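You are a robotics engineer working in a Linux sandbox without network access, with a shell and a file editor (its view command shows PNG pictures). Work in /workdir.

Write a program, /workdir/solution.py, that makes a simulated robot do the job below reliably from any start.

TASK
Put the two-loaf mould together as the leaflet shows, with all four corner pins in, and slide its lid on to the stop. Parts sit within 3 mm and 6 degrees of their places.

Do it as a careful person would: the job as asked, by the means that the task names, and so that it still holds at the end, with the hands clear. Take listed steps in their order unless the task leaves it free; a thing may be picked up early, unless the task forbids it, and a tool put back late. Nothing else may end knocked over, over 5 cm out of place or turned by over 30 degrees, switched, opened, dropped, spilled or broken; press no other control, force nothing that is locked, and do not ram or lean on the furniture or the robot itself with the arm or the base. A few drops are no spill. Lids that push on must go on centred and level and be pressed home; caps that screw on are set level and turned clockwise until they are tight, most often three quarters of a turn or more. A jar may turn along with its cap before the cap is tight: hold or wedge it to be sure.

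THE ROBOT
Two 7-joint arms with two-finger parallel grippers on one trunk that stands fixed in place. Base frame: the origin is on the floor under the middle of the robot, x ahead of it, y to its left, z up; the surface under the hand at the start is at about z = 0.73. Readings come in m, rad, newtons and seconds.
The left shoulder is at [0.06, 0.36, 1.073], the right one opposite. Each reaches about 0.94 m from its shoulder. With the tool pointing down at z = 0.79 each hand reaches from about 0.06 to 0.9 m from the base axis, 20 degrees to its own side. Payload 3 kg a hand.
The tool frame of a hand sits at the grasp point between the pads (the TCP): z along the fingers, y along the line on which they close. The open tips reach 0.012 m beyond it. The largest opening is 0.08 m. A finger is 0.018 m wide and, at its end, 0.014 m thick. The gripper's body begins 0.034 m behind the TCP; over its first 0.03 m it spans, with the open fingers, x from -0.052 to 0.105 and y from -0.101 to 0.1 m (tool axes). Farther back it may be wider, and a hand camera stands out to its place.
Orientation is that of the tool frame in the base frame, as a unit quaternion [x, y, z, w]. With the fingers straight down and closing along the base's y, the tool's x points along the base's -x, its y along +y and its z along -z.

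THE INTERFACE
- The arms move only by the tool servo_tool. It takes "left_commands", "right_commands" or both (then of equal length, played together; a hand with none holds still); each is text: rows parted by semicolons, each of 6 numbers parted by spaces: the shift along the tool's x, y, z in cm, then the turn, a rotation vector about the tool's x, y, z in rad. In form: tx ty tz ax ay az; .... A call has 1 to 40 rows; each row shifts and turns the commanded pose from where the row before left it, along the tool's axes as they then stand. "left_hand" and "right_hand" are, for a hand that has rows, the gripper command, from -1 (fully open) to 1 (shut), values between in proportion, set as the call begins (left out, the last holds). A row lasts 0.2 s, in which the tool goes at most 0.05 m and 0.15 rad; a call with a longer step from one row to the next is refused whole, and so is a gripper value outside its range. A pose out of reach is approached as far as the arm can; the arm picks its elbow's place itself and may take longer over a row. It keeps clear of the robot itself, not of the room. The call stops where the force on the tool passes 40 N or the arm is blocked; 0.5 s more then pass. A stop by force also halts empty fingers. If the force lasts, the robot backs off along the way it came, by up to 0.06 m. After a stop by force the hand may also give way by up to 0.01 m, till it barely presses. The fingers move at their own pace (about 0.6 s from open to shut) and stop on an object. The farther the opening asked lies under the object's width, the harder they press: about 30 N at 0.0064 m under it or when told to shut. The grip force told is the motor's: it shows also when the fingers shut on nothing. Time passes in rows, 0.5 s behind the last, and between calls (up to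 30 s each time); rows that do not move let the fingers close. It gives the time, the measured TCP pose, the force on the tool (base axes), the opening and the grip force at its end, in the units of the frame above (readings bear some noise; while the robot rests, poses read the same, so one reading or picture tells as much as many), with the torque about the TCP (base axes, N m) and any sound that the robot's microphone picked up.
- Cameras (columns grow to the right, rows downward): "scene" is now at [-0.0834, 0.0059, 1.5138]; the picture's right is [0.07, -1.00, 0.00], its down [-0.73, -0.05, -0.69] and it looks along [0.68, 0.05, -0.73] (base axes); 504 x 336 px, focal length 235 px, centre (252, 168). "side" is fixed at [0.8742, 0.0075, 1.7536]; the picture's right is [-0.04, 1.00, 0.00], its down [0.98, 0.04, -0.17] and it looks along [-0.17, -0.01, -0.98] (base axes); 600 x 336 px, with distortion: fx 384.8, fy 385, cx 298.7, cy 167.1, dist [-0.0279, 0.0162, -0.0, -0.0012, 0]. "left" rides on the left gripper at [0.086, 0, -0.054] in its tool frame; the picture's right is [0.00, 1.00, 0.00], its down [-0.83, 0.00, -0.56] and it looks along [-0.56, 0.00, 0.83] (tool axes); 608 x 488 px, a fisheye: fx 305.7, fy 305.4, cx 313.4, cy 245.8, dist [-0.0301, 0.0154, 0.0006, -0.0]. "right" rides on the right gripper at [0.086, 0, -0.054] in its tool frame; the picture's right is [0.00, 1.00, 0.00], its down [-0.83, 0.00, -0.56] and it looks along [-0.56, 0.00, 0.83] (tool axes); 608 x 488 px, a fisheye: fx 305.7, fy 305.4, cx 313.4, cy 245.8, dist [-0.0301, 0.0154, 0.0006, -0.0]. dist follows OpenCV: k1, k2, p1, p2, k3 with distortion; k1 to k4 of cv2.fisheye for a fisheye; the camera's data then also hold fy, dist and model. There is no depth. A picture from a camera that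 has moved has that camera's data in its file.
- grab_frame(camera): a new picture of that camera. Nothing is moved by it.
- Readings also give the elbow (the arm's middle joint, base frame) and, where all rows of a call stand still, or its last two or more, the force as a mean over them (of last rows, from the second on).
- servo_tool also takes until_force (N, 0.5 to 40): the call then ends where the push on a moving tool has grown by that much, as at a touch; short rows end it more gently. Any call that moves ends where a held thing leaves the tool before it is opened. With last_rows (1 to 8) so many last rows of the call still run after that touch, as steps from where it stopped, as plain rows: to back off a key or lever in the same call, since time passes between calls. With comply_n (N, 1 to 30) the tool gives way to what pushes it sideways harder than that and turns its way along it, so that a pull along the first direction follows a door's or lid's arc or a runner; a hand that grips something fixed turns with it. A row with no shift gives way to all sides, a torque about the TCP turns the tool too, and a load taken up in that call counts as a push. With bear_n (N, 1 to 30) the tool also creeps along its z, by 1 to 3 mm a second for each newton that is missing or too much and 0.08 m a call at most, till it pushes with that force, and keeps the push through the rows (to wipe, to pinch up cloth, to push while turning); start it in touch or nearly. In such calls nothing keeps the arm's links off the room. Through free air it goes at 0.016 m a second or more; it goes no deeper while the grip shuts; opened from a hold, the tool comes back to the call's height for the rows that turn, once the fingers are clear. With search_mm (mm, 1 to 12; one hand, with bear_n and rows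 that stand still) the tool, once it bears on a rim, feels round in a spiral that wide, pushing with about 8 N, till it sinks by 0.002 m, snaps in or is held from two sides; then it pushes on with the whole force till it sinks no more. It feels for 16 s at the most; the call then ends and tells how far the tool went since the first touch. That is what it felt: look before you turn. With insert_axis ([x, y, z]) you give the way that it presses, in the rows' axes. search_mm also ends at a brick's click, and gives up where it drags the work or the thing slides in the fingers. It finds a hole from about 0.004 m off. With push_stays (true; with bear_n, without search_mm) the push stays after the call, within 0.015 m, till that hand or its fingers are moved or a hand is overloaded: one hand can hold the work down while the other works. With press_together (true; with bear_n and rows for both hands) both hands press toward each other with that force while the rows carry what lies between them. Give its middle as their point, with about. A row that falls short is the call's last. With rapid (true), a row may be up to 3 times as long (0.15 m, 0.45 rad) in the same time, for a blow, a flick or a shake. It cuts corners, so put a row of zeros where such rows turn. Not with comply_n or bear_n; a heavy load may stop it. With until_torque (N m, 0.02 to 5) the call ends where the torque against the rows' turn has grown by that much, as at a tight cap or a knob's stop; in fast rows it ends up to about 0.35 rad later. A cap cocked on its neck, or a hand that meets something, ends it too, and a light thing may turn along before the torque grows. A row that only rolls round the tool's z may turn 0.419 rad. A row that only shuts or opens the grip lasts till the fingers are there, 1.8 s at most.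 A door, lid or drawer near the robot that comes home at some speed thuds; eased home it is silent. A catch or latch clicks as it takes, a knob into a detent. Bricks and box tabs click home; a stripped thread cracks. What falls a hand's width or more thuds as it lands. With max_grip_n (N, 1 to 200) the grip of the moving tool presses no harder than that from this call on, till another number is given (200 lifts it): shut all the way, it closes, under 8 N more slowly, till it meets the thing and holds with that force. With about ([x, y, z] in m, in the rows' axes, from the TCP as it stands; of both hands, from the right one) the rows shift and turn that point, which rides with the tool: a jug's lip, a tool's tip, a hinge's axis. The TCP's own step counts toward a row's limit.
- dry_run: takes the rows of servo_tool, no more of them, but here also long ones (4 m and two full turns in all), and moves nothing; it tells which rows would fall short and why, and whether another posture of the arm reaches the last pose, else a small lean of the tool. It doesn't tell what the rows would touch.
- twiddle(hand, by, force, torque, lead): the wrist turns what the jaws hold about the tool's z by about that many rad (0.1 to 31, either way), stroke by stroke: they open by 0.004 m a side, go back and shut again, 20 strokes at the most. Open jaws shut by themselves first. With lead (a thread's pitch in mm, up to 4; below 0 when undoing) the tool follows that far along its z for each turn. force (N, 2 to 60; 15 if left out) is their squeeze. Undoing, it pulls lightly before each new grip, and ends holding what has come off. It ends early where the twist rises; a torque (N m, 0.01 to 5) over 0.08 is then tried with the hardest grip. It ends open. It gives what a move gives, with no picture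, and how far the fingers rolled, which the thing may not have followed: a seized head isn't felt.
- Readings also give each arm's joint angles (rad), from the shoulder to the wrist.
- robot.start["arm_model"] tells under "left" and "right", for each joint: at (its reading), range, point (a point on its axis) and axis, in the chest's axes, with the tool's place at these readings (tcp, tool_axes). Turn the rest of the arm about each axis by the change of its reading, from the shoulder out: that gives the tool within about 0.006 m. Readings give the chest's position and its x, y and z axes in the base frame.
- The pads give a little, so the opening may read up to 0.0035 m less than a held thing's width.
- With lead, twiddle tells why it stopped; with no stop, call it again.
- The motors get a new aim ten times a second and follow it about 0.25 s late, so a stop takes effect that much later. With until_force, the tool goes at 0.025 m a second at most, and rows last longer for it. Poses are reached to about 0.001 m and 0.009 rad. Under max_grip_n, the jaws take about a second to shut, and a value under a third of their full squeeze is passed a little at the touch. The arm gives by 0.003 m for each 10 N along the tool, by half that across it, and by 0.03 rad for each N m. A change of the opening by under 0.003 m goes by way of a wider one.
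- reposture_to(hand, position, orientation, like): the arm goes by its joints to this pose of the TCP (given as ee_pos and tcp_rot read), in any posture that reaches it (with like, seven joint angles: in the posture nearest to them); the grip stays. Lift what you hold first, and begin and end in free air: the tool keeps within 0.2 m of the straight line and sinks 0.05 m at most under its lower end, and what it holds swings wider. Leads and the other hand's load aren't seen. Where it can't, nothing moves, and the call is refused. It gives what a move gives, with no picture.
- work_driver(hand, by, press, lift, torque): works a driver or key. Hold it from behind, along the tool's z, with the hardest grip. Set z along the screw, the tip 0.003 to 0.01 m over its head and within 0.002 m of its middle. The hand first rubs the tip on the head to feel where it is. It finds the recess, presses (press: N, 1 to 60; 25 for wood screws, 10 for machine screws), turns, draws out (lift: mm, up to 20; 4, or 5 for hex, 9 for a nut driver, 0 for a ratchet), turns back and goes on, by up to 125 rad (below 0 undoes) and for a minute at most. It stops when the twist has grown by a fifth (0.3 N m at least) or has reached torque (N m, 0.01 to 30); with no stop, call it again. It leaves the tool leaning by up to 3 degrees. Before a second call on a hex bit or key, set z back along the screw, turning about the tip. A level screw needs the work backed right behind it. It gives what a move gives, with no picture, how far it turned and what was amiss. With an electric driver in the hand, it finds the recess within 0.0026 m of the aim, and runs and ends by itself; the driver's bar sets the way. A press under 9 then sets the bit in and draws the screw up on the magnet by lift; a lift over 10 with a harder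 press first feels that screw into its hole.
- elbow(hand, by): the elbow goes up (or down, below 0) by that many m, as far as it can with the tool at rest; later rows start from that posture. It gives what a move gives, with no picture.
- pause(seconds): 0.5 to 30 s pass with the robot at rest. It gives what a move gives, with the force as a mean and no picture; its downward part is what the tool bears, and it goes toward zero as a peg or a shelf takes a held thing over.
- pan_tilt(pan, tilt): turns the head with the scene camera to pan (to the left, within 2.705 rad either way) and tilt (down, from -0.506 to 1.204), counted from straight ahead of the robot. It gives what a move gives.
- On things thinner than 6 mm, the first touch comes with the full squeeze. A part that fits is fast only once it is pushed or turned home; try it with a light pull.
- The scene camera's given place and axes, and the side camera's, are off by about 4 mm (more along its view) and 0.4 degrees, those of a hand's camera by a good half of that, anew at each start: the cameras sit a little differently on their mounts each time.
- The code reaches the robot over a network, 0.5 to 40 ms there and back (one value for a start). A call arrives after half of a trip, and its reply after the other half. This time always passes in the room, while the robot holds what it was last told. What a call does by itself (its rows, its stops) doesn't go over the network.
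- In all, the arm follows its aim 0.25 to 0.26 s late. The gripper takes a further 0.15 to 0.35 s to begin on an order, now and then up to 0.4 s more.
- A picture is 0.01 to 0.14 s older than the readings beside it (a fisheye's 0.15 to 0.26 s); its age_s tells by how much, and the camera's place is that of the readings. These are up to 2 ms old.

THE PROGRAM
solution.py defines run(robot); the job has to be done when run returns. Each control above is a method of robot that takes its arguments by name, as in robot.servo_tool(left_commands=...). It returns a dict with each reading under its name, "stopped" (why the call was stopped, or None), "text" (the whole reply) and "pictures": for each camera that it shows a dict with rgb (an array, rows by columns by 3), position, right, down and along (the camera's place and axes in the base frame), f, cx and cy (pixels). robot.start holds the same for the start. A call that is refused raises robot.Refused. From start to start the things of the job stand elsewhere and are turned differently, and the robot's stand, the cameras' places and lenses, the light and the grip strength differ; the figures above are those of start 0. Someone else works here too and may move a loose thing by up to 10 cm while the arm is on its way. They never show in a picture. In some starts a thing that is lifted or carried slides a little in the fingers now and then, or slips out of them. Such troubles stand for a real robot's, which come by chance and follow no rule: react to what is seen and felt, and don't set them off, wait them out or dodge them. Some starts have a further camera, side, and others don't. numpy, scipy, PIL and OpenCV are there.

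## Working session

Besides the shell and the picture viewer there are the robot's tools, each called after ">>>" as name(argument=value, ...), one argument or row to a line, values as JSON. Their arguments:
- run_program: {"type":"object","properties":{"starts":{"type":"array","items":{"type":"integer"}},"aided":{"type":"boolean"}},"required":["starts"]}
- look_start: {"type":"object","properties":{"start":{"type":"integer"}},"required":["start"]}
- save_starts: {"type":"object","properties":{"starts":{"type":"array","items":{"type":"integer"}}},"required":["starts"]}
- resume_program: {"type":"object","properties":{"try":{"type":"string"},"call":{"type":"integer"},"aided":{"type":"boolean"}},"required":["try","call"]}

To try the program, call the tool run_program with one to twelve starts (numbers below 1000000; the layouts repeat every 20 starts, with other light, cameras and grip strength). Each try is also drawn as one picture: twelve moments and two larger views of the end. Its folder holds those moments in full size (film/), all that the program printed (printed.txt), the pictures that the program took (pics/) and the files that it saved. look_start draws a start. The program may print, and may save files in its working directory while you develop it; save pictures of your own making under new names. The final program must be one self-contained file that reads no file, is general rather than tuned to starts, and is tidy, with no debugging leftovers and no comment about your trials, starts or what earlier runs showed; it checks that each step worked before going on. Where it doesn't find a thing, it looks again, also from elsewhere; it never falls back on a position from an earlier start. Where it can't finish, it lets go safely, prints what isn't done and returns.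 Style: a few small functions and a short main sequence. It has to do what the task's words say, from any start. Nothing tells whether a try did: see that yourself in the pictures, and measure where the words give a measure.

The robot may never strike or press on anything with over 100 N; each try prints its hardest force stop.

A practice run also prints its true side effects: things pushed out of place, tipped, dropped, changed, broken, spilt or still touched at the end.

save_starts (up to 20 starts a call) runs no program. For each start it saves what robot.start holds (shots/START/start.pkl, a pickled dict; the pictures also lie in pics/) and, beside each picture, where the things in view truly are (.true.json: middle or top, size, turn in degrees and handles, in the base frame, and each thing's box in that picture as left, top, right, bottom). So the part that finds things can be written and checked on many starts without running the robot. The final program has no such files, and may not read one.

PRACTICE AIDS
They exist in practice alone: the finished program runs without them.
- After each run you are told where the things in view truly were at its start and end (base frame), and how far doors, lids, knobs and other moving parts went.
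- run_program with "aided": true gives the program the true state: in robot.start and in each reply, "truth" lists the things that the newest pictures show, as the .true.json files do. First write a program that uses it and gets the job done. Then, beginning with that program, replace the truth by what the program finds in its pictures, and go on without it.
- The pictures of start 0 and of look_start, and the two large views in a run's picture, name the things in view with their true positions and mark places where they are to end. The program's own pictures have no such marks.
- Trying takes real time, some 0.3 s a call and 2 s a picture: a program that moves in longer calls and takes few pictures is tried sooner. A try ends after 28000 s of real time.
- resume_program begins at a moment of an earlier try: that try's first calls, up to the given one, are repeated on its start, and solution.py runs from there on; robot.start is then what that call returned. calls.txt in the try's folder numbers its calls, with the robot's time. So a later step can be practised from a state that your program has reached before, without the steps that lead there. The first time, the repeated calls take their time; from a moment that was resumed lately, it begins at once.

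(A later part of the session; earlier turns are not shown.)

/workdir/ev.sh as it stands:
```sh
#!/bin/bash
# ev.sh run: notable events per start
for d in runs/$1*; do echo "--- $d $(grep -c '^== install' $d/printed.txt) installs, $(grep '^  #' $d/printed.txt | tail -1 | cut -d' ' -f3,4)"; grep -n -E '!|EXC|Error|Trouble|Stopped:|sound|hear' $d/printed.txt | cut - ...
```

>>> run_program(
  starts=[54,55,56,57,58,59,60,61,62,63,64,65],
  aided=true,
)

```text
start 54: the program ran to its end; ended at 503 s after 278 calls; force stops 1, the hardest at 40 N; side effects: none; picture: runs/025_start54/film.png
truly, at the start (base frame, m): black mould base middle [0.82, -0.08, 0.738], turned -103.0 degrees; black sliding lid middle [0.63, -0.02, 0.747], turned -87.0 degrees; long mould side middle [0.734, 0.226, 0.776], turned -1.0 degrees; short mould end middle [0.639, 0.157, 0.775], turned -1.0 degrees; long mould side middle [0.735, 0.27, 0.776], turned -1.0 degrees; short mould end middle [0.827, 0.155, 0.775], turned -1.0 degrees; copper divider middle [0.733, 0.164, 0.769], turned -1.0 degrees; brass corner pin middle [0.614, -0.292, 0.771], turned -92.0 degrees; brass corner pin middle [0.659, -0.294, 0.771], turned -92.0 degrees; brass corner pin middle [0.704, -0.295, 0.771], turned -92.0 degrees; brass corner pin middle [0.749, -0.297, 0.771], turned -92.0 degrees; pin holder middle [0.681, -0.294, 0.752], turned -2.0 degrees; slotted holder middle [0.734, 0.209, 0.745], turned -1.0 degrees; red press bar middle [0.75, 0.338, 0.76], turned 0.0 degrees; grey clamp plate middle [0.75, 0.406, 0.76], turned 0.0 degrees; white nozzle middle [0.657, 0.48, 0.75], turned -90.0 degrees
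truly, at the end (base frame, m): black mould base middle [0.632, -0.028, 0.738], turned -90.0 degrees; black sliding lid middle [0.631, -0.027, 0.825], turned -90.0 degrees; long mould side middle [0.671, -0.028, 0.776], turned 90.0 degrees; short mould end middle [0.633, 0.085, 0.775], turned 180.0 degrees; long mould side middle [0.593, -0.028, 0.776], turned -90.0 degrees; short mould end middle [0.632, -0.142, 0.775], turned 0.0 degrees; copper divider middle [0.632, -0.028, 0.78], turned 0.0 degrees; brass corner pin middle [0.666, 0.089, 0.77], turned -1.0 degrees; brass corner pin middle [0.599, 0.09, 0.77], turned 0.0 degrees; brass corner pin middle [0.666, -0.146, 0.77], turned 0.0 degrees; brass corner pin middle [0.598, -0.145, 0.77], turned 0.0 degrees; white nozzle middle [0.657, 0.48, 0.75], turned -90.0 degrees; white nozzle middle [0.657, 0.535, 0.75], turned -90.0 degrees; pin holder middle [0.681, -0.295, 0.752], turned -2.0 degrees; grey clamp plate middle [0.75, 0.406, 0.76], turned 0.0 degrees; red press bar middle [0.75, 0.338, 0.76], turned 0.0 degrees

start 55: the program ran to its end; ended at 490 s after 287 calls; force stops 0; side effects: none; picture: runs/025_start55/film.png
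truly, at the start (base frame, m): black mould base middle [0.809, -0.084, 0.738], turned -84.0 degrees; black sliding lid middle [0.641, -0.051, 0.747], turned -83.0 degrees; long mould side middle [0.788, 0.203, 0.776], turned -7.0 degrees; short mould end middle [0.686, 0.145, 0.775], turned -7.0 degrees; long mould side middle [0.793, 0.247, 0.776], turned -7.0 degrees; short mould end middle [0.872, 0.122, 0.775], turned -7.0 degrees; copper divider middle [0.78, 0.141, 0.769], turned -7.0 degrees; brass corner pin middle [0.679, -0.328, 0.771], turned -74.0 degrees; brass corner pin middle [0.722, -0.316, 0.771], turned -74.0 degrees; brass corner pin middle [0.766, -0.304, 0.771], turned -74.0 degrees; brass corner pin middle [0.809, -0.292, 0.771], turned -74.0 degrees; red press bar middle [0.75, 0.338, 0.76], turned 0.0 degrees; grey clamp plate middle [0.75, 0.406, 0.76], turned 0.0 degrees; pin holder middle [0.744, -0.31, 0.752], turned 16.0 degrees; white nozzle middle [0.657, 0.48, 0.75], turned -90.0 degrees; slotted holder middle [0.785, 0.186, 0.745], turned -7.0 degrees
truly, at the end (base frame, m): black mould base middle [0.633, -0.064, 0.738], turned -90.0 degrees; black sliding lid middle [0.633, -0.064, 0.825], turned -90.0 degrees; long mould side middle [0.671, -0.064, 0.776], turned 90.0 degrees; short mould end middle [0.631, 0.049, 0.775], turned -180.0 degrees; long mould side middle [0.594, -0.064, 0.776], turned -89.0 degrees; short mould end middle [0.633, -0.178, 0.775], turned 0.0 degrees; copper divider middle [0.632, -0.064, 0.78], turned 0.0 degrees; brass corner pin middle [0.665, 0.053, 0.77], turned 0.0 degrees; brass corner pin middle [0.598, 0.053, 0.77], turned 0.0 degrees; brass corner pin middle [0.667, -0.182, 0.77],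 turned 0.0 degrees; brass corner pin middle [0.6, -0.182, 0.77], turned 2.0 degrees; white nozzle middle [0.657, 0.48, 0.75], turned -90.0 degrees; white nozzle middle [0.657, 0.535, 0.75], turned -90.0 degrees; grey clamp plate middle [0.75, 0.406, 0.76], turned 0.0 degrees; red press bar middle [0.75, 0.338, 0.76], turned 0.0 degrees; pin holder middle [0.744, -0.31, 0.752], turned 15.0 degrees

start 56: the program ran to its end; ended at 504 s after 282 calls; force stops 0; side effects: none; picture: runs/025_start56/film.png
truly, at the start (base frame, m): black mould base middle [0.81, -0.072, 0.738], turned -95.0 degrees; black sliding lid middle [0.657, -0.099, 0.747], turned -89.0 degrees; long mould side middle [0.782, 0.205, 0.776], turned -5.0 degrees; short mould end middle [0.683, 0.143, 0.775], turned -5.0 degrees; long mould side middle [0.786, 0.249, 0.776], turned -5.0 degrees; short mould end middle [0.87, 0.127, 0.775], turned -5.0 degrees; copper divider middle [0.777, 0.143, 0.769], turned -5.0 degrees; brass corner pin middle [0.756, -0.264, 0.771], turned -92.0 degrees; brass corner pin middle [0.801, -0.266, 0.771], turned -92.0 degrees; brass corner pin middle [0.846, -0.267, 0.771], turned -92.0 degrees; brass corner pin middle [0.891, -0.268, 0.771], turned -92.0 degrees; red press bar middle [0.75, 0.338, 0.76], turned 0.0 degrees; grey clamp plate middle [0.75, 0.406, 0.76], turned 0.0 degrees; white nozzle middle [0.657, 0.48, 0.75], turned -90.0 degrees; slotted holder middle [0.781, 0.188, 0.745], turned -5.0 degrees; pin holder middle [0.824, -0.266, 0.752], turned -2.0 degrees
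truly, at the end (base frame, m): black mould base middle [0.633, -0.057, 0.738], turned -90.0 degrees; black sliding lid middle [0.634, -0.056, 0.825], turned -90.0 degrees; long mould side middle [0.671, -0.056, 0.776], turned 90.0 degrees; short mould end middle [0.633, 0.057, 0.775], turned -180.0 degrees; long mould side middle [0.594, -0.056, 0.776], turned -90.0 degrees; short mould end middle [0.633, -0.17, 0.775], turned 0.0 degrees; copper divider middle [0.632, -0.057, 0.78], turned 0.0 degrees; brass corner pin middle [0.666, 0.061, 0.77], turned 1.0 degrees; brass corner pin middle [0.599, 0.061, 0.77], turned 0.0 degrees; brass corner pin middle [0.667, -0.173, 0.77], turned 0.0 degrees; brass corner pin middle [0.599, -0.174, 0.77], turned 0.0 degrees; white nozzle middle [0.657, 0.48, 0.75], turned -90.0 degrees; white nozzle middle [0.657, 0.535, 0.75], turned -90.0 degrees; grey clamp plate middle [0.75, 0.406, 0.76], turned 0.0 degrees; red press bar middle [0.75, 0.338, 0.76], turned 0.0 degrees; ribbed drying board middle [0.75, 0.44, 0.742], turned -90.0 degrees

start 57: the program ran to its end; ended at 495 s after 284 calls; force stops 0; side effects: none; picture: runs/025_start57/film.png
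truly, at the start (base frame, m): black mould base middle [0.83, -0.083, 0.738], turned -89.0 degrees; black sliding lid middle [0.632, -0.04, 0.747], turned -94.0 degrees; long mould side middle [0.753, 0.22, 0.776], turned -7.0 degrees; short mould end middle [0.651, 0.162, 0.775], turned -7.0 degrees; long mould side middle [0.759, 0.263, 0.776], turned -7.0 degrees; short mould end middle [0.838, 0.138, 0.775], turned -7.0 degrees; copper divider middle [0.746, 0.158, 0.769], turned -7.0 degrees; brass corner pin middle [0.672, -0.327, 0.771], turned -92.0 degrees; brass corner pin middle [0.717, -0.329, 0.771], turned -92.0 degrees; brass corner pin middle [0.762, -0.331, 0.771], turned -92.0 degrees; brass corner pin middle [0.807, -0.332, 0.771], turned -92.0 degrees; red press bar middle [0.75, 0.338, 0.76], turned 0.0 degrees; slotted holder middle [0.751, 0.203, 0.745], turned -7.0 degrees; pin holder middle [0.74, -0.33, 0.752], turned -2.0 degrees; grey clamp plate middle [0.75, 0.406, 0.76], turned 0.0 degrees; white nozzle middle [0.657, 0.48, 0.75], turned -90.0 degrees
truly, at the end (base frame, m): black mould base middle [0.631, -0.047, 0.738], turned -90.0 degrees; black sliding lid middle [0.633, -0.046, 0.825], turned -90.0 degrees; long mould side middle [0.67, -0.046, 0.776], turned 90.0 degrees; short mould end middle [0.631, 0.067, 0.775], turned -180.0 degrees; long mould side middle [0.593, -0.046, 0.776], turned -90.0 degrees; short mould end middle [0.632, -0.16, 0.775], turned 0.0 degrees; copper divider middle [0.632, -0.047, 0.78], turned 0.0 degrees; brass corner pin middle [0.665, 0.071, 0.77], turned 0.0 degrees; brass corner pin middle [0.597, 0.071, 0.77], turned 0.0 degrees; brass corner pin middle [0.666, -0.164, 0.77], turned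 1.0 degrees; brass corner pin middle [0.598, -0.164, 0.77], turned 1.0 degrees; white nozzle middle [0.657, 0.48, 0.75], turned -90.0 degrees; white nozzle middle [0.657, 0.535, 0.75], turned -90.0 degrees; grey clamp plate middle [0.75, 0.406, 0.76], turned 0.0 degrees; red press bar middle [0.75, 0.338, 0.76], turned 0.0 degrees; pin holder middle [0.74, -0.33, 0.752], turned -2.0 degrees

start 58: the program ran to its end; ended at 516 s after 300 calls; force stops 0; side effects: none; picture: runs/025_start58/film.png
truly, at the start (base frame, m): black mould base middle [0.837, -0.052, 0.738], turned -90.0 degrees; black sliding lid middle [0.656, -0.032, 0.747], turned -107.0 degrees; long mould side middle [0.737, 0.215, 0.776], turned -4.0 degrees; short mould end middle [0.638, 0.152, 0.775], turned -4.0 degrees; long mould side middle [0.74, 0.259, 0.776], turned -4.0 degrees; short mould end middle [0.826, 0.139, 0.775], turned -4.0 degrees; copper divider middle [0.733, 0.154, 0.769], turned -4.0 degrees; brass corner pin middle [0.672, -0.292, 0.771], turned -82.0 degrees; brass corner pin middle [0.716, -0.286, 0.771], turned -82.0 degrees; brass corner pin middle [0.761, -0.28, 0.771], turned -82.0 degrees; brass corner pin middle [0.805, -0.274, 0.771], turned -82.0 degrees; pin holder middle [0.739, -0.283, 0.752], turned 8.0 degrees; slotted holder middle [0.736, 0.198, 0.745], turned -4.0 degrees; red press bar middle [0.75, 0.338, 0.76], turned 0.0 degrees; grey clamp plate middle [0.75, 0.406, 0.76], turned 0.0 degrees; white nozzle middle [0.657, 0.48, 0.75], turned -90.0 degrees
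truly, at the end (base frame, m): black mould base middle [0.632, -0.04, 0.738], turned -90.0 degrees; black sliding lid middle [0.631, -0.039, 0.825], turned -90.0 degrees; long mould side middle [0.671, -0.039, 0.776], turned 90.0 degrees; short mould end middle [0.632, 0.074, 0.775], turned -180.0 degrees; long mould side middle [0.594, -0.039, 0.776], turned -90.0 degrees; short mould end middle [0.633, -0.153, 0.775], turned 0.0 degrees; copper divider middle [0.632, -0.039, 0.78], turned 0.0 degrees; brass corner pin middle [0.665, 0.078, 0.77], turned 1.0 degrees; brass corner pin middle [0.598, 0.077, 0.77], turned 0.0 degrees; brass corner pin middle [0.667, -0.157, 0.77], turned 1.0 degrees; brass corner pin middle [0.599, -0.157, 0.77], turned 0.0 degrees; white nozzle middle [0.657, 0.48, 0.75], turned -90.0 degrees; white nozzle middle [0.657, 0.535, 0.75], turned -90.0 degrees; grey clamp plate middle [0.75, 0.406, 0.76], turned 0.0 degrees; red press bar middle [0.75, 0.338, 0.76], turned 0.0 degrees; ribbed drying board middle [0.75, 0.44, 0.742], turned -90.0 degrees

start 59: the program ran to its end; ended at 533 s after 295 calls; force stops 0; side effects: none; picture: runs/025_start59/film.png
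truly, at the start (base frame, m): black mould base middle [0.833, -0.086, 0.738], turned -71.0 degrees; black sliding lid middle [0.655, -0.095, 0.747], turned -84.0 degrees; long mould side middle [0.721, 0.216, 0.776], turned -4.0 degrees; short mould end middle [0.622, 0.152, 0.775], turned -4.0 degrees; long mould side middle [0.724, 0.26, 0.776], turned -4.0 degrees; short mould end middle [0.81, 0.139, 0.775], turned -4.0 degrees; copper divider middle [0.717, 0.154, 0.769], turned -4.0 degrees; brass corner pin middle [0.663, -0.322, 0.771], turned -92.0 degrees; brass corner pin middle [0.708, -0.323, 0.771], turned -92.0 degrees; brass corner pin middle [0.753, -0.325, 0.771], turned -92.0 degrees; brass corner pin middle [0.798, -0.327, 0.771], turned -92.0 degrees; pin holder middle [0.73, -0.324, 0.752], turned -2.0 degrees; slotted holder middle [0.72, 0.199, 0.745], turned -4.0 degrees; red press bar middle [0.75, 0.338, 0.76], turned 0.0 degrees
truly, at the end (base frame, m): black mould base middle [0.633, -0.049, 0.738], turned -91.0 degrees; black sliding lid middle [0.634, -0.05, 0.825], turned -91.0 degrees; long mould side middle [0.672, -0.049, 0.776], turned 89.0 degrees; short mould end middle [0.634, 0.065, 0.775], turned 179.0 degrees; long mould side middle [0.594, -0.048, 0.776], turned -90.0 degrees; short mould end middle [0.632, -0.162, 0.775], turned -1.0 degrees; copper divider middle [0.633, -0.049, 0.78], turned 0.0 degrees; brass corner pin middle [0.668, 0.068, 0.77], turned 0.0 degrees; brass corner pin middle [0.601, 0.069, 0.77], turned 0.0 degrees; brass corner pin middle [0.666, -0.167, 0.77], turned 0.0 degrees; brass corner pin middle [0.598, -0.166, 0.77], turned -1.0 degrees; white nozzle middle [0.657, 0.48, 0.75], turned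 -90.0 degrees; white nozzle middle [0.657, 0.535, 0.75], turned -90.0 degrees; grey clamp plate middle [0.75, 0.406, 0.76], turned 0.0 degrees; pin holder middle [0.73, -0.324, 0.752], turned -2.0 degrees; red press bar middle [0.75, 0.338, 0.76], turned 0.0 degrees

start 60: the program ran to its end; ended at 530 s after 301 calls; force stops 0; side effects: none; picture: runs/025_start60/film.png
truly, at the start (base frame, m): black mould base middle [0.834, -0.066, 0.738], turned -82.0 degrees; black sliding lid middle [0.628, -0.111, 0.747], turned -88.0 degrees; long mould side middle [0.738, 0.199, 0.776], turned -6.0 degrees; short mould end middle [0.637, 0.14, 0.775], turned -6.0 degrees; long mould side middle [0.743, 0.243, 0.776], turned -6.0 degrees; short mould end middle [0.824, 0.119, 0.775], turned -6.0 degrees; copper divider middle [0.731, 0.138, 0.769], turned -6.0 degrees; brass corner pin middle [0.703, -0.278, 0.771], turned -89.0 degrees; brass corner pin middle [0.748, -0.277, 0.771], turned -89.0 degrees; brass corner pin middle [0.793, -0.276, 0.771], turned -89.0 degrees; brass corner pin middle [0.838, -0.275, 0.771], turned -89.0 degrees; red press bar middle [0.75, 0.338, 0.76], turned 0.0 degrees; slotted holder middle [0.736, 0.182, 0.745], turned -6.0 degrees; grey clamp plate middle [0.75, 0.406, 0.76], turned 0.0 degrees; pin holder middle [0.771, -0.277, 0.752], turned 1.0 degrees; white nozzle middle [0.657, 0.48, 0.75], turned -90.0 degrees
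truly, at the end (base frame, m): black mould base middle [0.633, -0.065, 0.738], turned -90.0 degrees; black sliding lid middle [0.635, -0.064, 0.825], turned -90.0 degrees; long mould side middle [0.672, -0.064, 0.776], turned 91.0 degrees; short mould end middle [0.632, 0.049, 0.775], turned -180.0 degrees; long mould side middle [0.594, -0.065, 0.776], turned -90.0 degrees; short mould end middle [0.634, -0.178, 0.775], turned 0.0 degrees; copper divider middle [0.633, -0.065, 0.78], turned 1.0 degrees; brass corner pin middle [0.666, 0.053, 0.77], turned 1.0 degrees; brass corner pin middle [0.598, 0.052, 0.77], turned 0.0 degrees; brass corner pin middle [0.668, -0.182, 0.77], turned 1.0 degrees; brass corner pin middle [0.601, -0.182, 0.77], turned 1.0 degrees; white nozzle middle [0.657, 0.48, 0.75], turned -90.0 degrees; white nozzle middle [0.657, 0.535, 0.75], turned -90.0 degrees; grey clamp plate middle [0.75, 0.406, 0.76], turned 0.0 degrees; red press bar middle [0.75, 0.338, 0.76], turned 0.0 degrees; ribbed drying board middle [0.75, 0.44, 0.742], turned -90.0 degrees

start 61: the program ran to its end; ended at 482 s after 264 calls; force stops 0; side effects: none; picture: runs/025_start61/film.png
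truly, at the start (base frame, m): black mould base middle [0.842, -0.077, 0.738], turned -89.0 degrees; black sliding lid middle [0.662, -0.105, 0.747], turned -100.0 degrees; long mould side middle [0.75, 0.218, 0.776], turned -8.0 degrees; short mould end middle [0.647, 0.162, 0.775], turned -8.0 degrees; long mould side middle [0.756, 0.262, 0.776], turned -8.0 degrees; short mould end middle [0.833, 0.136, 0.775], turned -8.0 degrees; copper divider middle [0.741, 0.157, 0.769], turned -8.0 degrees; brass corner pin middle [0.679, -0.285, 0.771], turned -107.0 degrees; brass corner pin middle [0.722, -0.298, 0.771], turned -107.0 degrees; brass corner pin middle [0.765, -0.311, 0.771], turned -107.0 degrees; brass corner pin middle [0.808, -0.324, 0.771], turned -107.0 degrees; red press bar middle [0.75, 0.338, 0.76], turned 0.0 degrees; grey clamp plate middle [0.75, 0.406, 0.76], turned 0.0 degrees; pin holder middle [0.744, -0.304, 0.752], turned -17.0 degrees; white nozzle middle [0.657, 0.48, 0.75], turned -90.0 degrees; slotted holder middle [0.747, 0.201, 0.745], turned -8.0 degrees
truly, at the end (base frame, m): black mould base middle [0.631, -0.053, 0.738], turned -90.0 degrees; black sliding lid middle [0.632, -0.053, 0.825], turned -90.0 degrees; long mould side middle [0.671, -0.053, 0.776], turned 90.0 degrees; short mould end middle [0.632, 0.061, 0.775], turned 180.0 degrees; long mould side middle [0.593, -0.053, 0.776], turned -90.0 degrees; short mould end middle [0.631, -0.166, 0.775], turned 0.0 degrees; copper divider middle [0.631, -0.053, 0.78], turned 0.0 degrees; brass corner pin middle [0.666, 0.065, 0.77], turned 1.0 degrees; brass corner pin middle [0.598, 0.065, 0.77], turned 0.0 degrees; brass corner pin middle [0.666, -0.17, 0.77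], turned 0.0 degrees; brass corner pin middle [0.598, -0.17, 0.77], turned 0.0 degrees; white nozzle middle [0.657, 0.48, 0.75], turned -90.0 degrees; white nozzle middle [0.657, 0.535, 0.75], turned -90.0 degrees; grey clamp plate middle [0.75, 0.406, 0.76], turned 0.0 degrees; red press bar middle [0.75, 0.338, 0.76], turned 0.0 degrees; ribbed drying board middle [0.75, 0.44, 0.742], turned -90.0 degrees

start 62: the program ran to its end; ended at 512 s after 281 calls; force stops 0; side effects: none; picture: runs/025_start62/film.png
truly, at the start (base frame, m): black mould base middle [0.816, -0.109, 0.738], turned -95.0 degrees; black sliding lid middle [0.659, -0.098, 0.747], turned -82.0 degrees; long mould side middle [0.737, 0.211, 0.776], turned -13.0 degrees; short mould end middle [0.629, 0.163, 0.775], turned -13.0 degrees; long mould side middle [0.747, 0.254, 0.776], turned -13.0 degrees; short mould end middle [0.813, 0.121, 0.775], turned -13.0 degrees; copper divider middle [0.723, 0.15, 0.769], turned -13.0 degrees; brass corner pin middle [0.717, -0.327, 0.771], turned -82.0 degrees; brass corner pin middle [0.762, -0.321, 0.771], turned -82.0 degrees; brass corner pin middle [0.806, -0.315, 0.771], turned -82.0 degrees; brass corner pin middle [0.851, -0.309, 0.771], turned -82.0 degrees; slotted holder middle [0.733, 0.194, 0.745], turned -13.0 degrees; red press bar middle [0.75, 0.338, 0.76], turned 0.0 degrees; grey clamp plate middle [0.75, 0.406, 0.76], turned 0.0 degrees; pin holder middle [0.784, -0.318, 0.752], turned 8.0 degrees; white nozzle middle [0.657, 0.48, 0.75], turned -90.0 degrees
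truly, at the end (base frame, m): black mould base middle [0.633, -0.073, 0.738], turned -90.0 degrees; black sliding lid middle [0.631, -0.073, 0.825], turned -90.0 degrees; long mould side middle [0.671, -0.073, 0.776], turned 90.0 degrees; short mould end middle [0.632, 0.04, 0.775], turned -180.0 degrees; long mould side middle [0.593, -0.073, 0.776], turned -90.0 degrees; short mould end middle [0.633, -0.186, 0.775], turned 0.0 degrees; copper divider middle [0.632, -0.073, 0.78], turned 0.0 degrees; brass corner pin middle [0.666, 0.044, 0.77], turned 1.0 degrees; brass corner pin middle [0.599, 0.044, 0.77], turned 0.0 degrees; brass corner pin middle [0.667, -0.19, 0.77], turned 1.0 degrees; brass corner pin middle [0.598, -0.19, 0.77], turned 0.0 degrees; white nozzle middle [0.657, 0.48, 0.75], turned -90.0 degrees; white nozzle middle [0.657, 0.535, 0.75], turned -90.0 degrees; grey clamp plate middle [0.75, 0.406, 0.76], turned 0.0 degrees; red press bar middle [0.75, 0.338, 0.76], turned 0.0 degrees; ribbed drying board middle [0.75, 0.44, 0.742], turned -90.0 degrees

start 63: the program ran to its end; ended at 493 s after 285 calls; force stops 0; side effects: none; picture: runs/025_start63/film.png
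truly, at the start (base frame, m): black mould base middle [0.804, -0.099, 0.738], turned -92.0 degrees; black sliding lid middle [0.655, -0.069, 0.747], turned -94.0 degrees; long mould side middle [0.817, 0.228, 0.776], turned 5.0 degrees; short mould end middle [0.729, 0.15, 0.775], turned 5.0 degrees; long mould side middle [0.813, 0.272, 0.776], turned 5.0 degrees; short mould end middle [0.916, 0.166, 0.775], turned 5.0 degrees; copper divider middle [0.822, 0.166, 0.769], turned 5.0 degrees; brass corner pin middle [0.659, -0.301, 0.771], turned -86.0 degrees; brass corner pin middle [0.704, -0.298, 0.771], turned -86.0 degrees; brass corner pin middle [0.749, -0.295, 0.771], turned -86.0 degrees; brass corner pin middle [0.794, -0.292, 0.771], turned -86.0 degrees; pin holder middle [0.726, -0.297, 0.752], turned 4.0 degrees; red press bar middle [0.75, 0.338, 0.76], turned 0.0 degrees; grey clamp plate middle [0.75, 0.406, 0.76], turned 0.0 degrees; white nozzle middle [0.657, 0.48, 0.75], turned -90.0 degrees; ribbed drying board middle [0.75, 0.44, 0.742], turned -90.0 degrees
truly, at the end (base frame, m): black mould base middle [0.633, -0.037, 0.738], turned -90.0 degrees; black sliding lid middle [0.632, -0.037, 0.825], turned -90.0 degrees; long mould side middle [0.672, -0.037, 0.776], turned 90.0 degrees; short mould end middle [0.633, 0.077, 0.775], turned 180.0 degrees; long mould side middle [0.594, -0.036, 0.776], turned -90.0 degrees; short mould end middle [0.633, -0.15, 0.775], turned 0.0 degrees; copper divider middle [0.633, -0.037, 0.78], turned 0.0 degrees; brass corner pin middle [0.668, 0.081, 0.77], turned 0.0 degrees; brass corner pin middle [0.6, 0.081, 0.77], turned -1.0 degrees; brass corner pin middle [0.666, -0.154, 0.77], turned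 0.0 degrees; brass corner pin middle [0.599, -0.154, 0.77], turned 0.0 degrees; white nozzle middle [0.657, 0.48, 0.75], turned -90.0 degrees; white nozzle middle [0.657, 0.535, 0.75], turned -90.0 degrees; grey clamp plate middle [0.75, 0.406, 0.76], turned 0.0 degrees; red press bar middle [0.75, 0.338, 0.76], turned 0.0 degrees; pin holder middle [0.726, -0.297, 0.752], turned 4.0 degrees

start 64: the program ran to its end; ended at 492 s after 272 calls; force stops 0; side effects: none; picture: runs/025_start64/film.png
truly, at the start (base frame, m): black mould base middle [0.811, -0.11, 0.738], turned -88.0 degrees; black sliding lid middle [0.638, -0.082, 0.747], turned -97.0 degrees; long mould side middle [0.766, 0.205, 0.776], turned -6.0 degrees; short mould end middle [0.665, 0.144, 0.775], turned -6.0 degrees; long mould side middle [0.77, 0.248, 0.776], turned -6.0 degrees; short mould end middle [0.852, 0.126, 0.775], turned -6.0 degrees; copper divider middle [0.76, 0.143, 0.769], turned -6.0 degrees; brass corner pin middle [0.763, -0.296, 0.771], turned -87.0 degrees; brass corner pin middle [0.808, -0.294, 0.771], turned -87.0 degrees; brass corner pin middle [0.853, -0.291, 0.771], turned -87.0 degrees; brass corner pin middle [0.898, -0.289, 0.771], turned -87.0 degrees; slotted holder middle [0.764, 0.188, 0.745], turned -6.0 degrees; red press bar middle [0.75, 0.338, 0.76], turned 0.0 degrees; grey clamp plate middle [0.75, 0.406, 0.76], turned 0.0 degrees; pin holder middle [0.83, -0.293, 0.752], turned 3.0 degrees; white nozzle middle [0.657, 0.48, 0.75], turned -90.0 degrees
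truly, at the end (base frame, m): black mould base middle [0.632, -0.061, 0.738], turned -90.0 degrees; black sliding lid middle [0.632, -0.06, 0.825], turned -90.0 degrees; long mould side middle [0.671, -0.06, 0.776], turned 90.0 degrees; short mould end middle [0.632, 0.053, 0.775], turned -180.0 degrees; long mould side middle [0.594, -0.061, 0.776], turned -90.0 degrees; short mould end middle [0.633, -0.174, 0.775], turned 0.0 degrees; copper divider middle [0.632, -0.061, 0.78], turned 0.0 degrees; brass corner pin middle [0.666, 0.057, 0.77], turned 1.0 degrees; brass corner pin middle [0.598, 0.057, 0.77], turned 0.0 degrees; brass corner pin middle [0.667, -0.178, 0.77], turned 0.0 degrees; brass corner pin middle [0.599, -0.179, 0.77], turned 0.0 degrees; white nozzle middle [0.657, 0.48, 0.75], turned -90.0 degrees; white nozzle middle [0.657, 0.535, 0.75], turned -90.0 degrees; grey clamp plate middle [0.75, 0.406, 0.76], turned 0.0 degrees; red press bar middle [0.75, 0.338, 0.76], turned 0.0 degrees; ribbed drying board middle [0.75, 0.44, 0.742], turned -90.0 degrees

start 65: the program ran to its end; ended at 518 s after 287 calls; force stops 0; side effects: none; picture: runs/025_start65/film.png
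truly, at the start (base frame, m): black mould base middle [0.843, -0.077, 0.738], turned -96.0 degrees; black sliding lid middle [0.669, -0.1, 0.747], turned -75.0 degrees; long mould side middle [0.741, 0.209, 0.776], turned -12.0 degrees; short mould end middle [0.635, 0.161, 0.775], turned -12.0 degrees; long mould side middle [0.751, 0.252, 0.776], turned -12.0 degrees; short mould end middle [0.818, 0.121, 0.775], turned -12.0 degrees; copper divider middle [0.728, 0.149, 0.769], turned -12.0 degrees; brass corner pin middle [0.611, -0.304, 0.771], turned -89.0 degrees; brass corner pin middle [0.656, -0.303, 0.771], turned -89.0 degrees; brass corner pin middle [0.701, -0.302, 0.771], turned -89.0 degrees; brass corner pin middle [0.746, -0.301, 0.771], turned -89.0 degrees; white nozzle middle [0.657, 0.535, 0.75], turned -90.0 degrees; pin holder middle [0.679, -0.303, 0.752], turned 1.0 degrees; white nozzle middle [0.657, 0.48, 0.75], turned -90.0 degrees; steel barrel middle [0.78, 0.925, 0.776], turned -90.0 degrees; brass thumb nut middle [0.765, 0.48, 0.75], turned -90.0 degrees
truly, at the end (base frame, m): black mould base middle [0.63, -0.065, 0.738], turned -89.0 degrees; black sliding lid middle [0.631, -0.066, 0.825], turned -89.0 degrees; long mould side middle [0.669, -0.064, 0.776], turned 91.0 degrees; short mould end middle [0.63, 0.049, 0.775], turned -180.0 degrees; long mould side middle [0.591, -0.065, 0.776], turned -89.0 degrees; short mould end middle [0.632, -0.178, 0.775], turned 1.0 degrees; copper divider middle [0.631, -0.065, 0.78], turned 1.0 degrees; brass corner pin middle [0.664, 0.053, 0.77], turned 1.0 degrees; brass corner pin middle [0.596, 0.053, 0.77], turned 0.0 degrees; brass corner pin middle [0.666, -0.181, 0.77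], turned 1.0 degrees; brass corner pin middle [0.598, -0.182, 0.77], turned 0.0 degrees; white nozzle middle [0.657, 0.48, 0.75], turned -90.0 degrees; pin holder middle [0.679, -0.303, 0.752], turned 1.0 degrees; white nozzle middle [0.657, 0.535, 0.75], turned -90.0 degrees; grey clamp plate middle [0.75, 0.406, 0.76], turned 0.0 degrees; red press bar middle [0.75, 0.338, 0.76], turned 0.0 degrees
```

```bash
cd /workdir && ./ev.sh 025 8
```

```text
--- runs/025_start54 10 installs, #278 t503/798
55:  !TROUBLE the left hand was stopped on its way
--- runs/025_start55 10 installs, #287 t490/820
387:  !SLID pin 4 [  0.38   0.46 -17.56   0.1   -0.    -0.  ]
--- runs/025_start56 10 installs, #282 t504/876
--- runs/025_start57 10 installs, #284 t495/831
--- runs/025_start58 10 installs, #300 t516/912
--- runs/025_start59 10 installs, #295 t533/844
464:  !TROUBLE the lid did not come along
--- runs/025_start60 10 installs, #301 t530/873
--- runs/025_start61 10 installs, #264 t482/819
--- runs/025_start62 10 installs, #281 t512/791
466:  !TROUBLE the lid did not come along
--- runs/025_start63 10 installs, #285 t493/802
101:  !SLID near side [ 0.42  0.06 -2.92  0.   -0.03  0.08]
232:  !SLID right end [ 2.22  0.05 -3.6   0.1   0.03  0.41]
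--- runs/025_start64 10 installs, #272 t492/780
--- runs/025_start65 10 installs, #287 t518/815
```

View /workdir/runs/025_start54/film.png

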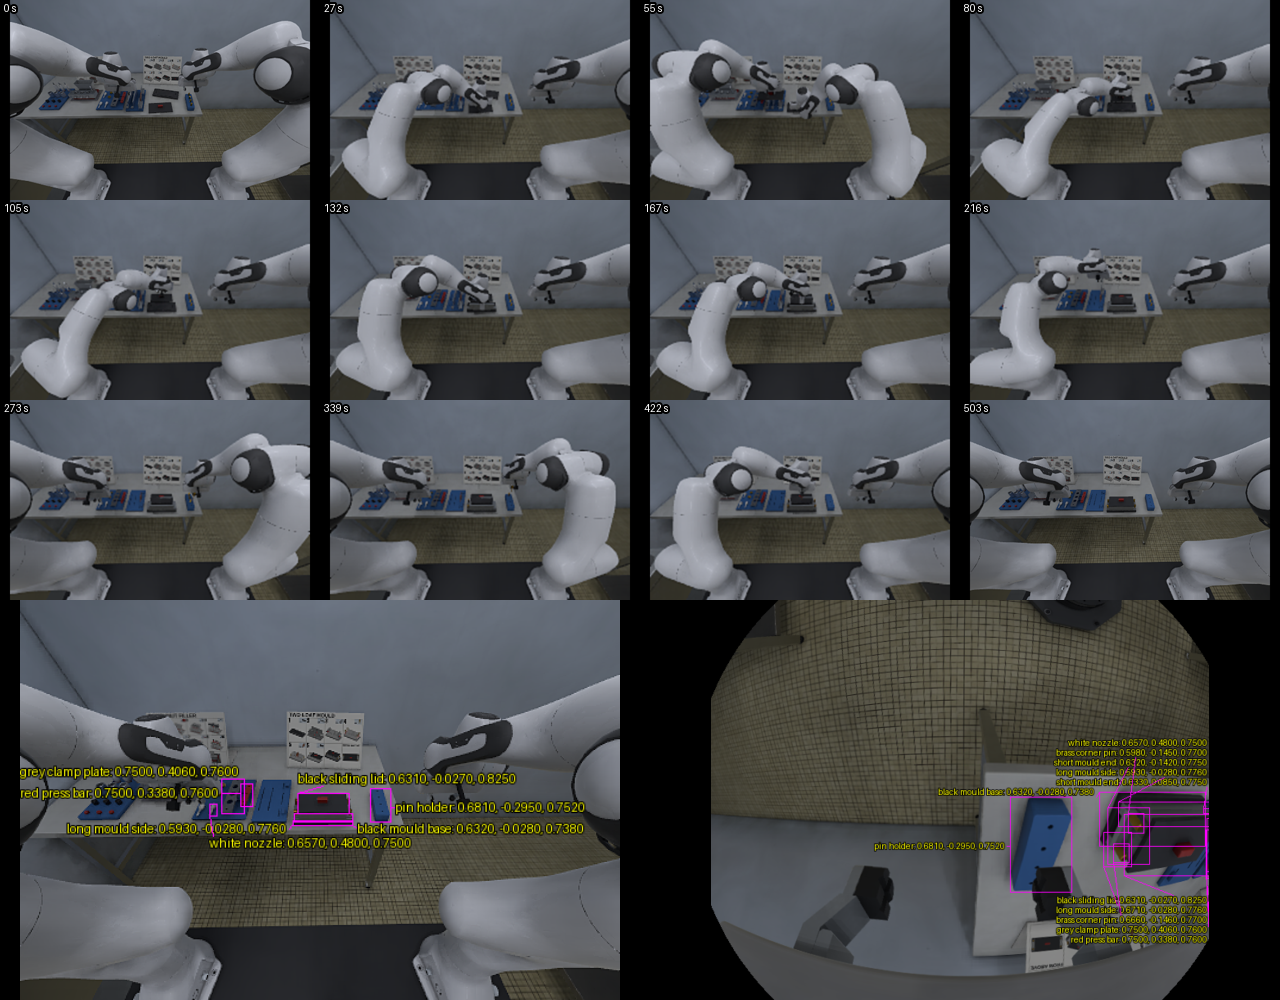

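```bash
cd /workdir && sed -n 22,80p runs/025_start54/printed.txt | cut -c1-230; grep -n -c 'passed\|40 N' runs/02[05]*/printed.txt runs/019*/printed.txt | grep -v ':0'
```

```text
    refine rack 0.30 [ 0.37  1.15  0.    0.    0.   -0.06] -> [728.27 202.17   4.94]
    refine rack 0.32 [ 2.19 -0.81  0.    0.    0.    1.13] -> [739.07 214.91  -6.37]
== make_room
  #8 t15/26 l [629.7 -19.8 909.7 3.2 -6.3 0.1] e[-1.1 0.3 -0.3|0.1 -0.3 0.1] F[0.3 -0.6 0.2] T[-0.02 0.03 -0.01] w62.2 g0 
  #9 t20/30 l [630.5 -20.3 817.7 3.1 -5.8 -0.2] e[-0.3 -0.2 0.2|0.0 0.2 -0.2] F[-0.2 0.7 0.6] T[0.02 -0.03 0.00] w62.2 g0 
  shot 2 left #11
    refine lid 0.82 [-0.26 -0.47  0.    0.    0.    0.07] -> [630.28 -19.85 -86.82]
  #12 t23/36 l [629.9 -20.0 787.5 3.1 -5.7 -0.2] e[-0.4 -0.2 0.0|-0.1 0.3 -0.2] F[0.5 -0.3 -1.1] T[0.02 -0.02 -0.01] w62.2 g0 
  #13 t25/38 l [629.9 -20.0 757.7 3.1 -5.7 -0.2] e[-0.4 -0.2 0.2|-0.1 0.3 -0.2] F[0.3 0.0 0.1] T[0.00 -0.02 0.01] w62.2 g0 
  #14 t27/40 l [629.8 -19.9 757.9 3.1 -5.8 -0.0] e[-0.5 -0.1 0.4|-0.1 0.2 -0.0] F[-0.3 0.3 0.8] T[-0.17 0.06 0.04] w44.0 g37 
  #15 t30/46 l [630.6 -20.0 909.5 3.1 -5.7 -0.0] e[0.3 -0.2 -0.5|-0.1 0.3 -0.0] F[0.2 -0.6 -3.1] T[0.02 0.04 -0.02] w44.0 g37 
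  #16 t32/49 l [659.8 229.2 908.8 0.1 -5.8 0.1] e[0.3 -0.8 -1.2|0.1 0.0 0.1] F[0.3 -0.6 -2.8] T[0.06 -0.02 0.03] w44.0 g37 
  #17 t33/52 l [659.9 230.8 889.8 -0.3 -5.7 -0.1] e[0.4 0.8 -0.1|-0.3 0.1 -0.1] F[-0.1 -0.5 -2.4] T[0.00 -0.01 -0.01] w44.0 g37 
  #18 t36/57 r [790.6 -72.9 910.3 -12.7 -14.6 0.0] e[-0.7 1.8 0.3|0.0 0.4 0.0] F[-0.4 1.0 0.4] T[-0.01 -0.03 -0.03] w60.1 g0 
  #19 t41/63 r [791.5 -77.7 805.9 -12.8 -15.3 0.1] e[0.2 -3.0 -0.1|0.0 -0.3 0.1] F[0.1 0.7 0.1] T[0.01 -0.02 0.00] w60.1 g0 
  shot 3 right #21
      TRUE black sliding lid [660. 231. 879.] yaw -90.0 tilt 0
    refine base 0.93 [-0.62 -0.88  0.    0.    0.    0.12] -> [ 819.8   -80.56 -102.65]
  #22 t45/70 r [790.5 -77.2 768.8 -12.7 -15.3 -0.0] e[-0.0 -3.2 -1.2|-0.1 -0.3 -0.0] F[-0.7 0.1 -0.2] T[-0.03 0.00 0.01] w60.1 g0 
  #23 t45/71 r [790.8 -74.6 770.4 -12.8 -15.3 0.1] e[0.3 -0.6 0.4|-0.1 -0.3 0.1] F[-0.6 -1.3 1.0] T[-0.04 0.01 -0.03] w60.1 g0 
  #24 t46/72 r [790.8 -74.7 770.3 -12.8 -15.3 0.1] e[0.3 -0.7 0.3|-0.1 -0.3 0.1] F[-0.3 -0.3 -0.4] T[-0.01 0.02 -0.02] w60.1 g0 
  #25 t47/72 r [789.9 -74.4 770.2 -12.3 -14.8 -0.0] e[-0.6 -0.4 0.2|0.4 0.2 -0.0] F[0.3 -0.2 -0.3] T[0.01 0.00 -0.02] w60.1 g0 
  #26 t48/74 r [790.8 -74.4 770.0 -12.9 -14.8 -0.1] e[0.3 -0.4 0.0|-0.2 0.2 -0.1] F[-0.5 0.1 -0.2] T[0.00 -0.02 -0.01] w60.1 g0 
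  #27 t49/76 r [791.2 -73.5 760.3 -12.7 -14.8 0.0] e[0.7 0.5 6.3|-0.1 0.2 0.0] F[-0.4 -0.3 0.8] T[0.05 0.03 -0.01] w60.1 g0 stopped in row 5 (right hand): touch
  #28 t51/80 r [779.8 -71.5 758.9 -12.7 -15.6 0.0] e[2.0 -0.4 4.6|-0.1 -0.6 0.0] F[0.4 -0.7 8.5] T[0.00 -0.02 -0.01] w60.1 g0 
  #29 t55/88 r [591.1 -31.1 758.6 -0.3 -15.7 -0.1] e[2.1 -1.1 4.3|-0.3 -0.7 -0.1] F[3.3 -1.4 9.5] T[0.13 -0.06 -0.08] w60.1 g0 
  #30 t56/90 r [588.7 -29.7 818.7 0.3 -15.3 -0.3] e[-0.3 0.3 -1.6|0.3 -0.3 -0.3] F[0.9 -0.7 -1.0] T[0.00 0.02 0.00] w60.1 g0 
  shot 4 right #32
      TRUE black mould base [632. -31. 738.] yaw -90.0 tilt 0
    refine base 0.90 [ 1.17  0.19  0.    0.    0.   -0.46] -> [632.19 -31.17 -90.46]
  #33 t60/98 r [469.0 -419.2 990.1 0.0 -0.3 0.0] e[-1.0 0.8 0.1|0.0 -0.3 0.0] F[0.7 0.1 0.1] T[-0.02 0.05 0.01] w60.1 g0 
  #34 t62/102 l [760.0 -30.9 910.0 -0.7 -5.8 0.2] e[-1.7 1.3 0.0|-0.2 0.0 0.2] F[0.7 0.8 -2.3] T[0.00 -0.02 -0.02] w44.0 g37 
  #35 t68/108 l [762.7 -35.3 802.1 -0.7 -5.7 -0.2] e[1.0 -3.1 -0.8|-0.2 0.1 -0.2] F[0.2 0.0 -0.5] T[0.03 -0.01 -0.02] w0.2 g28 stopped in row 22 (left hand): the held thing left the tool
  !TROUBLE the left hand was stopped on its way
== recover lid
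  #36 t70/110 l [762.7 -35.3 802.2 -0.7 -5.7 -0.2] e[0.0 0.0 0.1|0.0 0.0 0.0] F[-0.2 -0.1 0.0] T[0.03 -0.01 -0.03] w62.0 g0 
  #37 t71/111 l [762.6 -35.8 841.3 -0.7 -5.7 -0.3] e[-0.1 -0.5 -0.8|0.0 -0.0 -0.1] F[0.7 -0.4 0.1] T[0.01 0.03 -0.02] w62.0 g0 
  shot 5 left #39
      TRUE black sliding lid [762. -35. 747.] yaw -91.0 tilt 0
      TRUE loaf mould leaflet [1090.  -50.  863.] yaw -94.0 tilt 0
    refine lid 0.76 [ 2.45 -0.31  0.    0.    0.   -0.42] -> [761.86 -34.65 -90.88]
  #40 t74/115 l [761.1 -34.6 818.5 -0.7 -8.1 0.3] e[-0.8 0.1 1.0|0.2 -0.1 0.3] F[-0.3 -0.2 -0.1] T[0.00 -0.01 0.02] w62.0 g0 
  shot 6 left #42
    refine lid 0.85 [-0.37  0.62  0.    0.    0.    0.02] -> [762.48 -34.3  -90.86]
  #43 t77/120 l [762.5 -33.7 788.1 -0.7 -8.1 0.3] e[0.0 0.6 0.6|0.2 -0.1 0.3] F[-0.2 -0.9 0.0] T[-0.05 -0.01 0.03] w62.0 g0 
  #44 t78/120 l [762.6 -34.3 787.0 -1.0 -8.0 -0.0] e[0.1 -0.0 -0.5|-0.2 -0.0 -0.0] F[-0.3 1.0 -1.1] T[-0.03 0.00 -0.02] w62.0 g0 
  #45 t80/122 l [762.2 -34.5 758.2 -1.0 -8.0 -0.0] e[-0.3 -0.2 0.7|-0.2 -0.0 -0.0] F[0.0 -0.3 0.1] T[0.00 -0.02 0.00] w62.0 g0 
  #46 t81/124 l [762.1 -34.5 758.2 -1.0 -8.1 -0.0] e[-0.4 -0.2 0.7|-0.2 -0.1 -0.0] F[0.9 0.2 0.1] T[0.05 0.00 0.01] w44.1 g37 
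  #47 t85/129 l [761.8 -33.1 910.8 -1.0 -8.0 -0.0] e[-0.7 1.2 0.8|-0.2 -0.0 -0.0] F[-1.1 -0.6 -3.9] T[-0.02 -0.02 0.04] w44.1 g37 
  #48 t88/133 l [660.0 228.7 910.6 -0.3 -8.1 -0.2] e[0.4 -1.3 0.6|-0.3 -0.0 -0.2] F[0.4 0.9 -2.5] T[-0.01 0.00 -0.01] w44.1 g37 
  #49 t90/137 l [659.8 232.3 889.9 0.2 -8.1 -0.1] e[0.2 2.3 -0.3|0.2 0.0 -0.1] F[0.2 0.6 -3.0] T[0.00 -0.02 0.00] w44.1 g37 
  #50 t93/141 l [764.3 -28.2 909.3 -0.1 -8.1 0.2] e[2.5 4.0 -0.7|0.3 0.0 0.2] F[-0.5 0.6 -3.3] T[0.02 -0.02 0.00] w44.1 g37 
  #51 t98/150 l [760.2 -34.2 802.2 -0.4 -8.1 -0.2] e[-1.6 -2.0 -1.0|0.0 -0.0 -0.2] F[-0.3 0.4 -3.0] T[0.00 -0.04 0.01] w44.1 g37 
  #52 t102/155 l [761.0 -34.2 758.3 -0.5 -8.1 -0.1] e[-0.8 -2.0 8.1|0.0 -0.0 -0.1] F[-0.3 -0.9 -1.4] T[-0.02 0.01 -0.01] w44.1 g37 stopped in row 14 (left hand): touch
   lead [ 2.03 -0.79  0.1 ]
  #53 t103/156 l [761.1 -34.3 758.5 -0.5 -8.1 -0.1] e[0.1 -0.1 0.2|0.0 0.0 0.0] F[0.1 0.3 -0.6] T[0.01 0.04 0.00] w61.8 g0 
  #54 t104/157 l [760.1 -34.3 817.3 -0.5 -8.1 -0.1] e[-0.9 -0.1 -1.0|0.0 0.0 0.0] F[-0.1 0.0 -1.2] T[-0.02 0.02 0.00] w61.8 g0 
  shot 7 left #56
    refine lid 0.81 [ 2.04 -0.83  0.    0.    0.    0.01] -> [761.33 -34.24 -90.45]
runs/020_start49/printed.txt:1
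runs/020_start50/printed.txt:1
runs/025_start54/printed.txt:1
runs/019_start39/printed.txt:1
```

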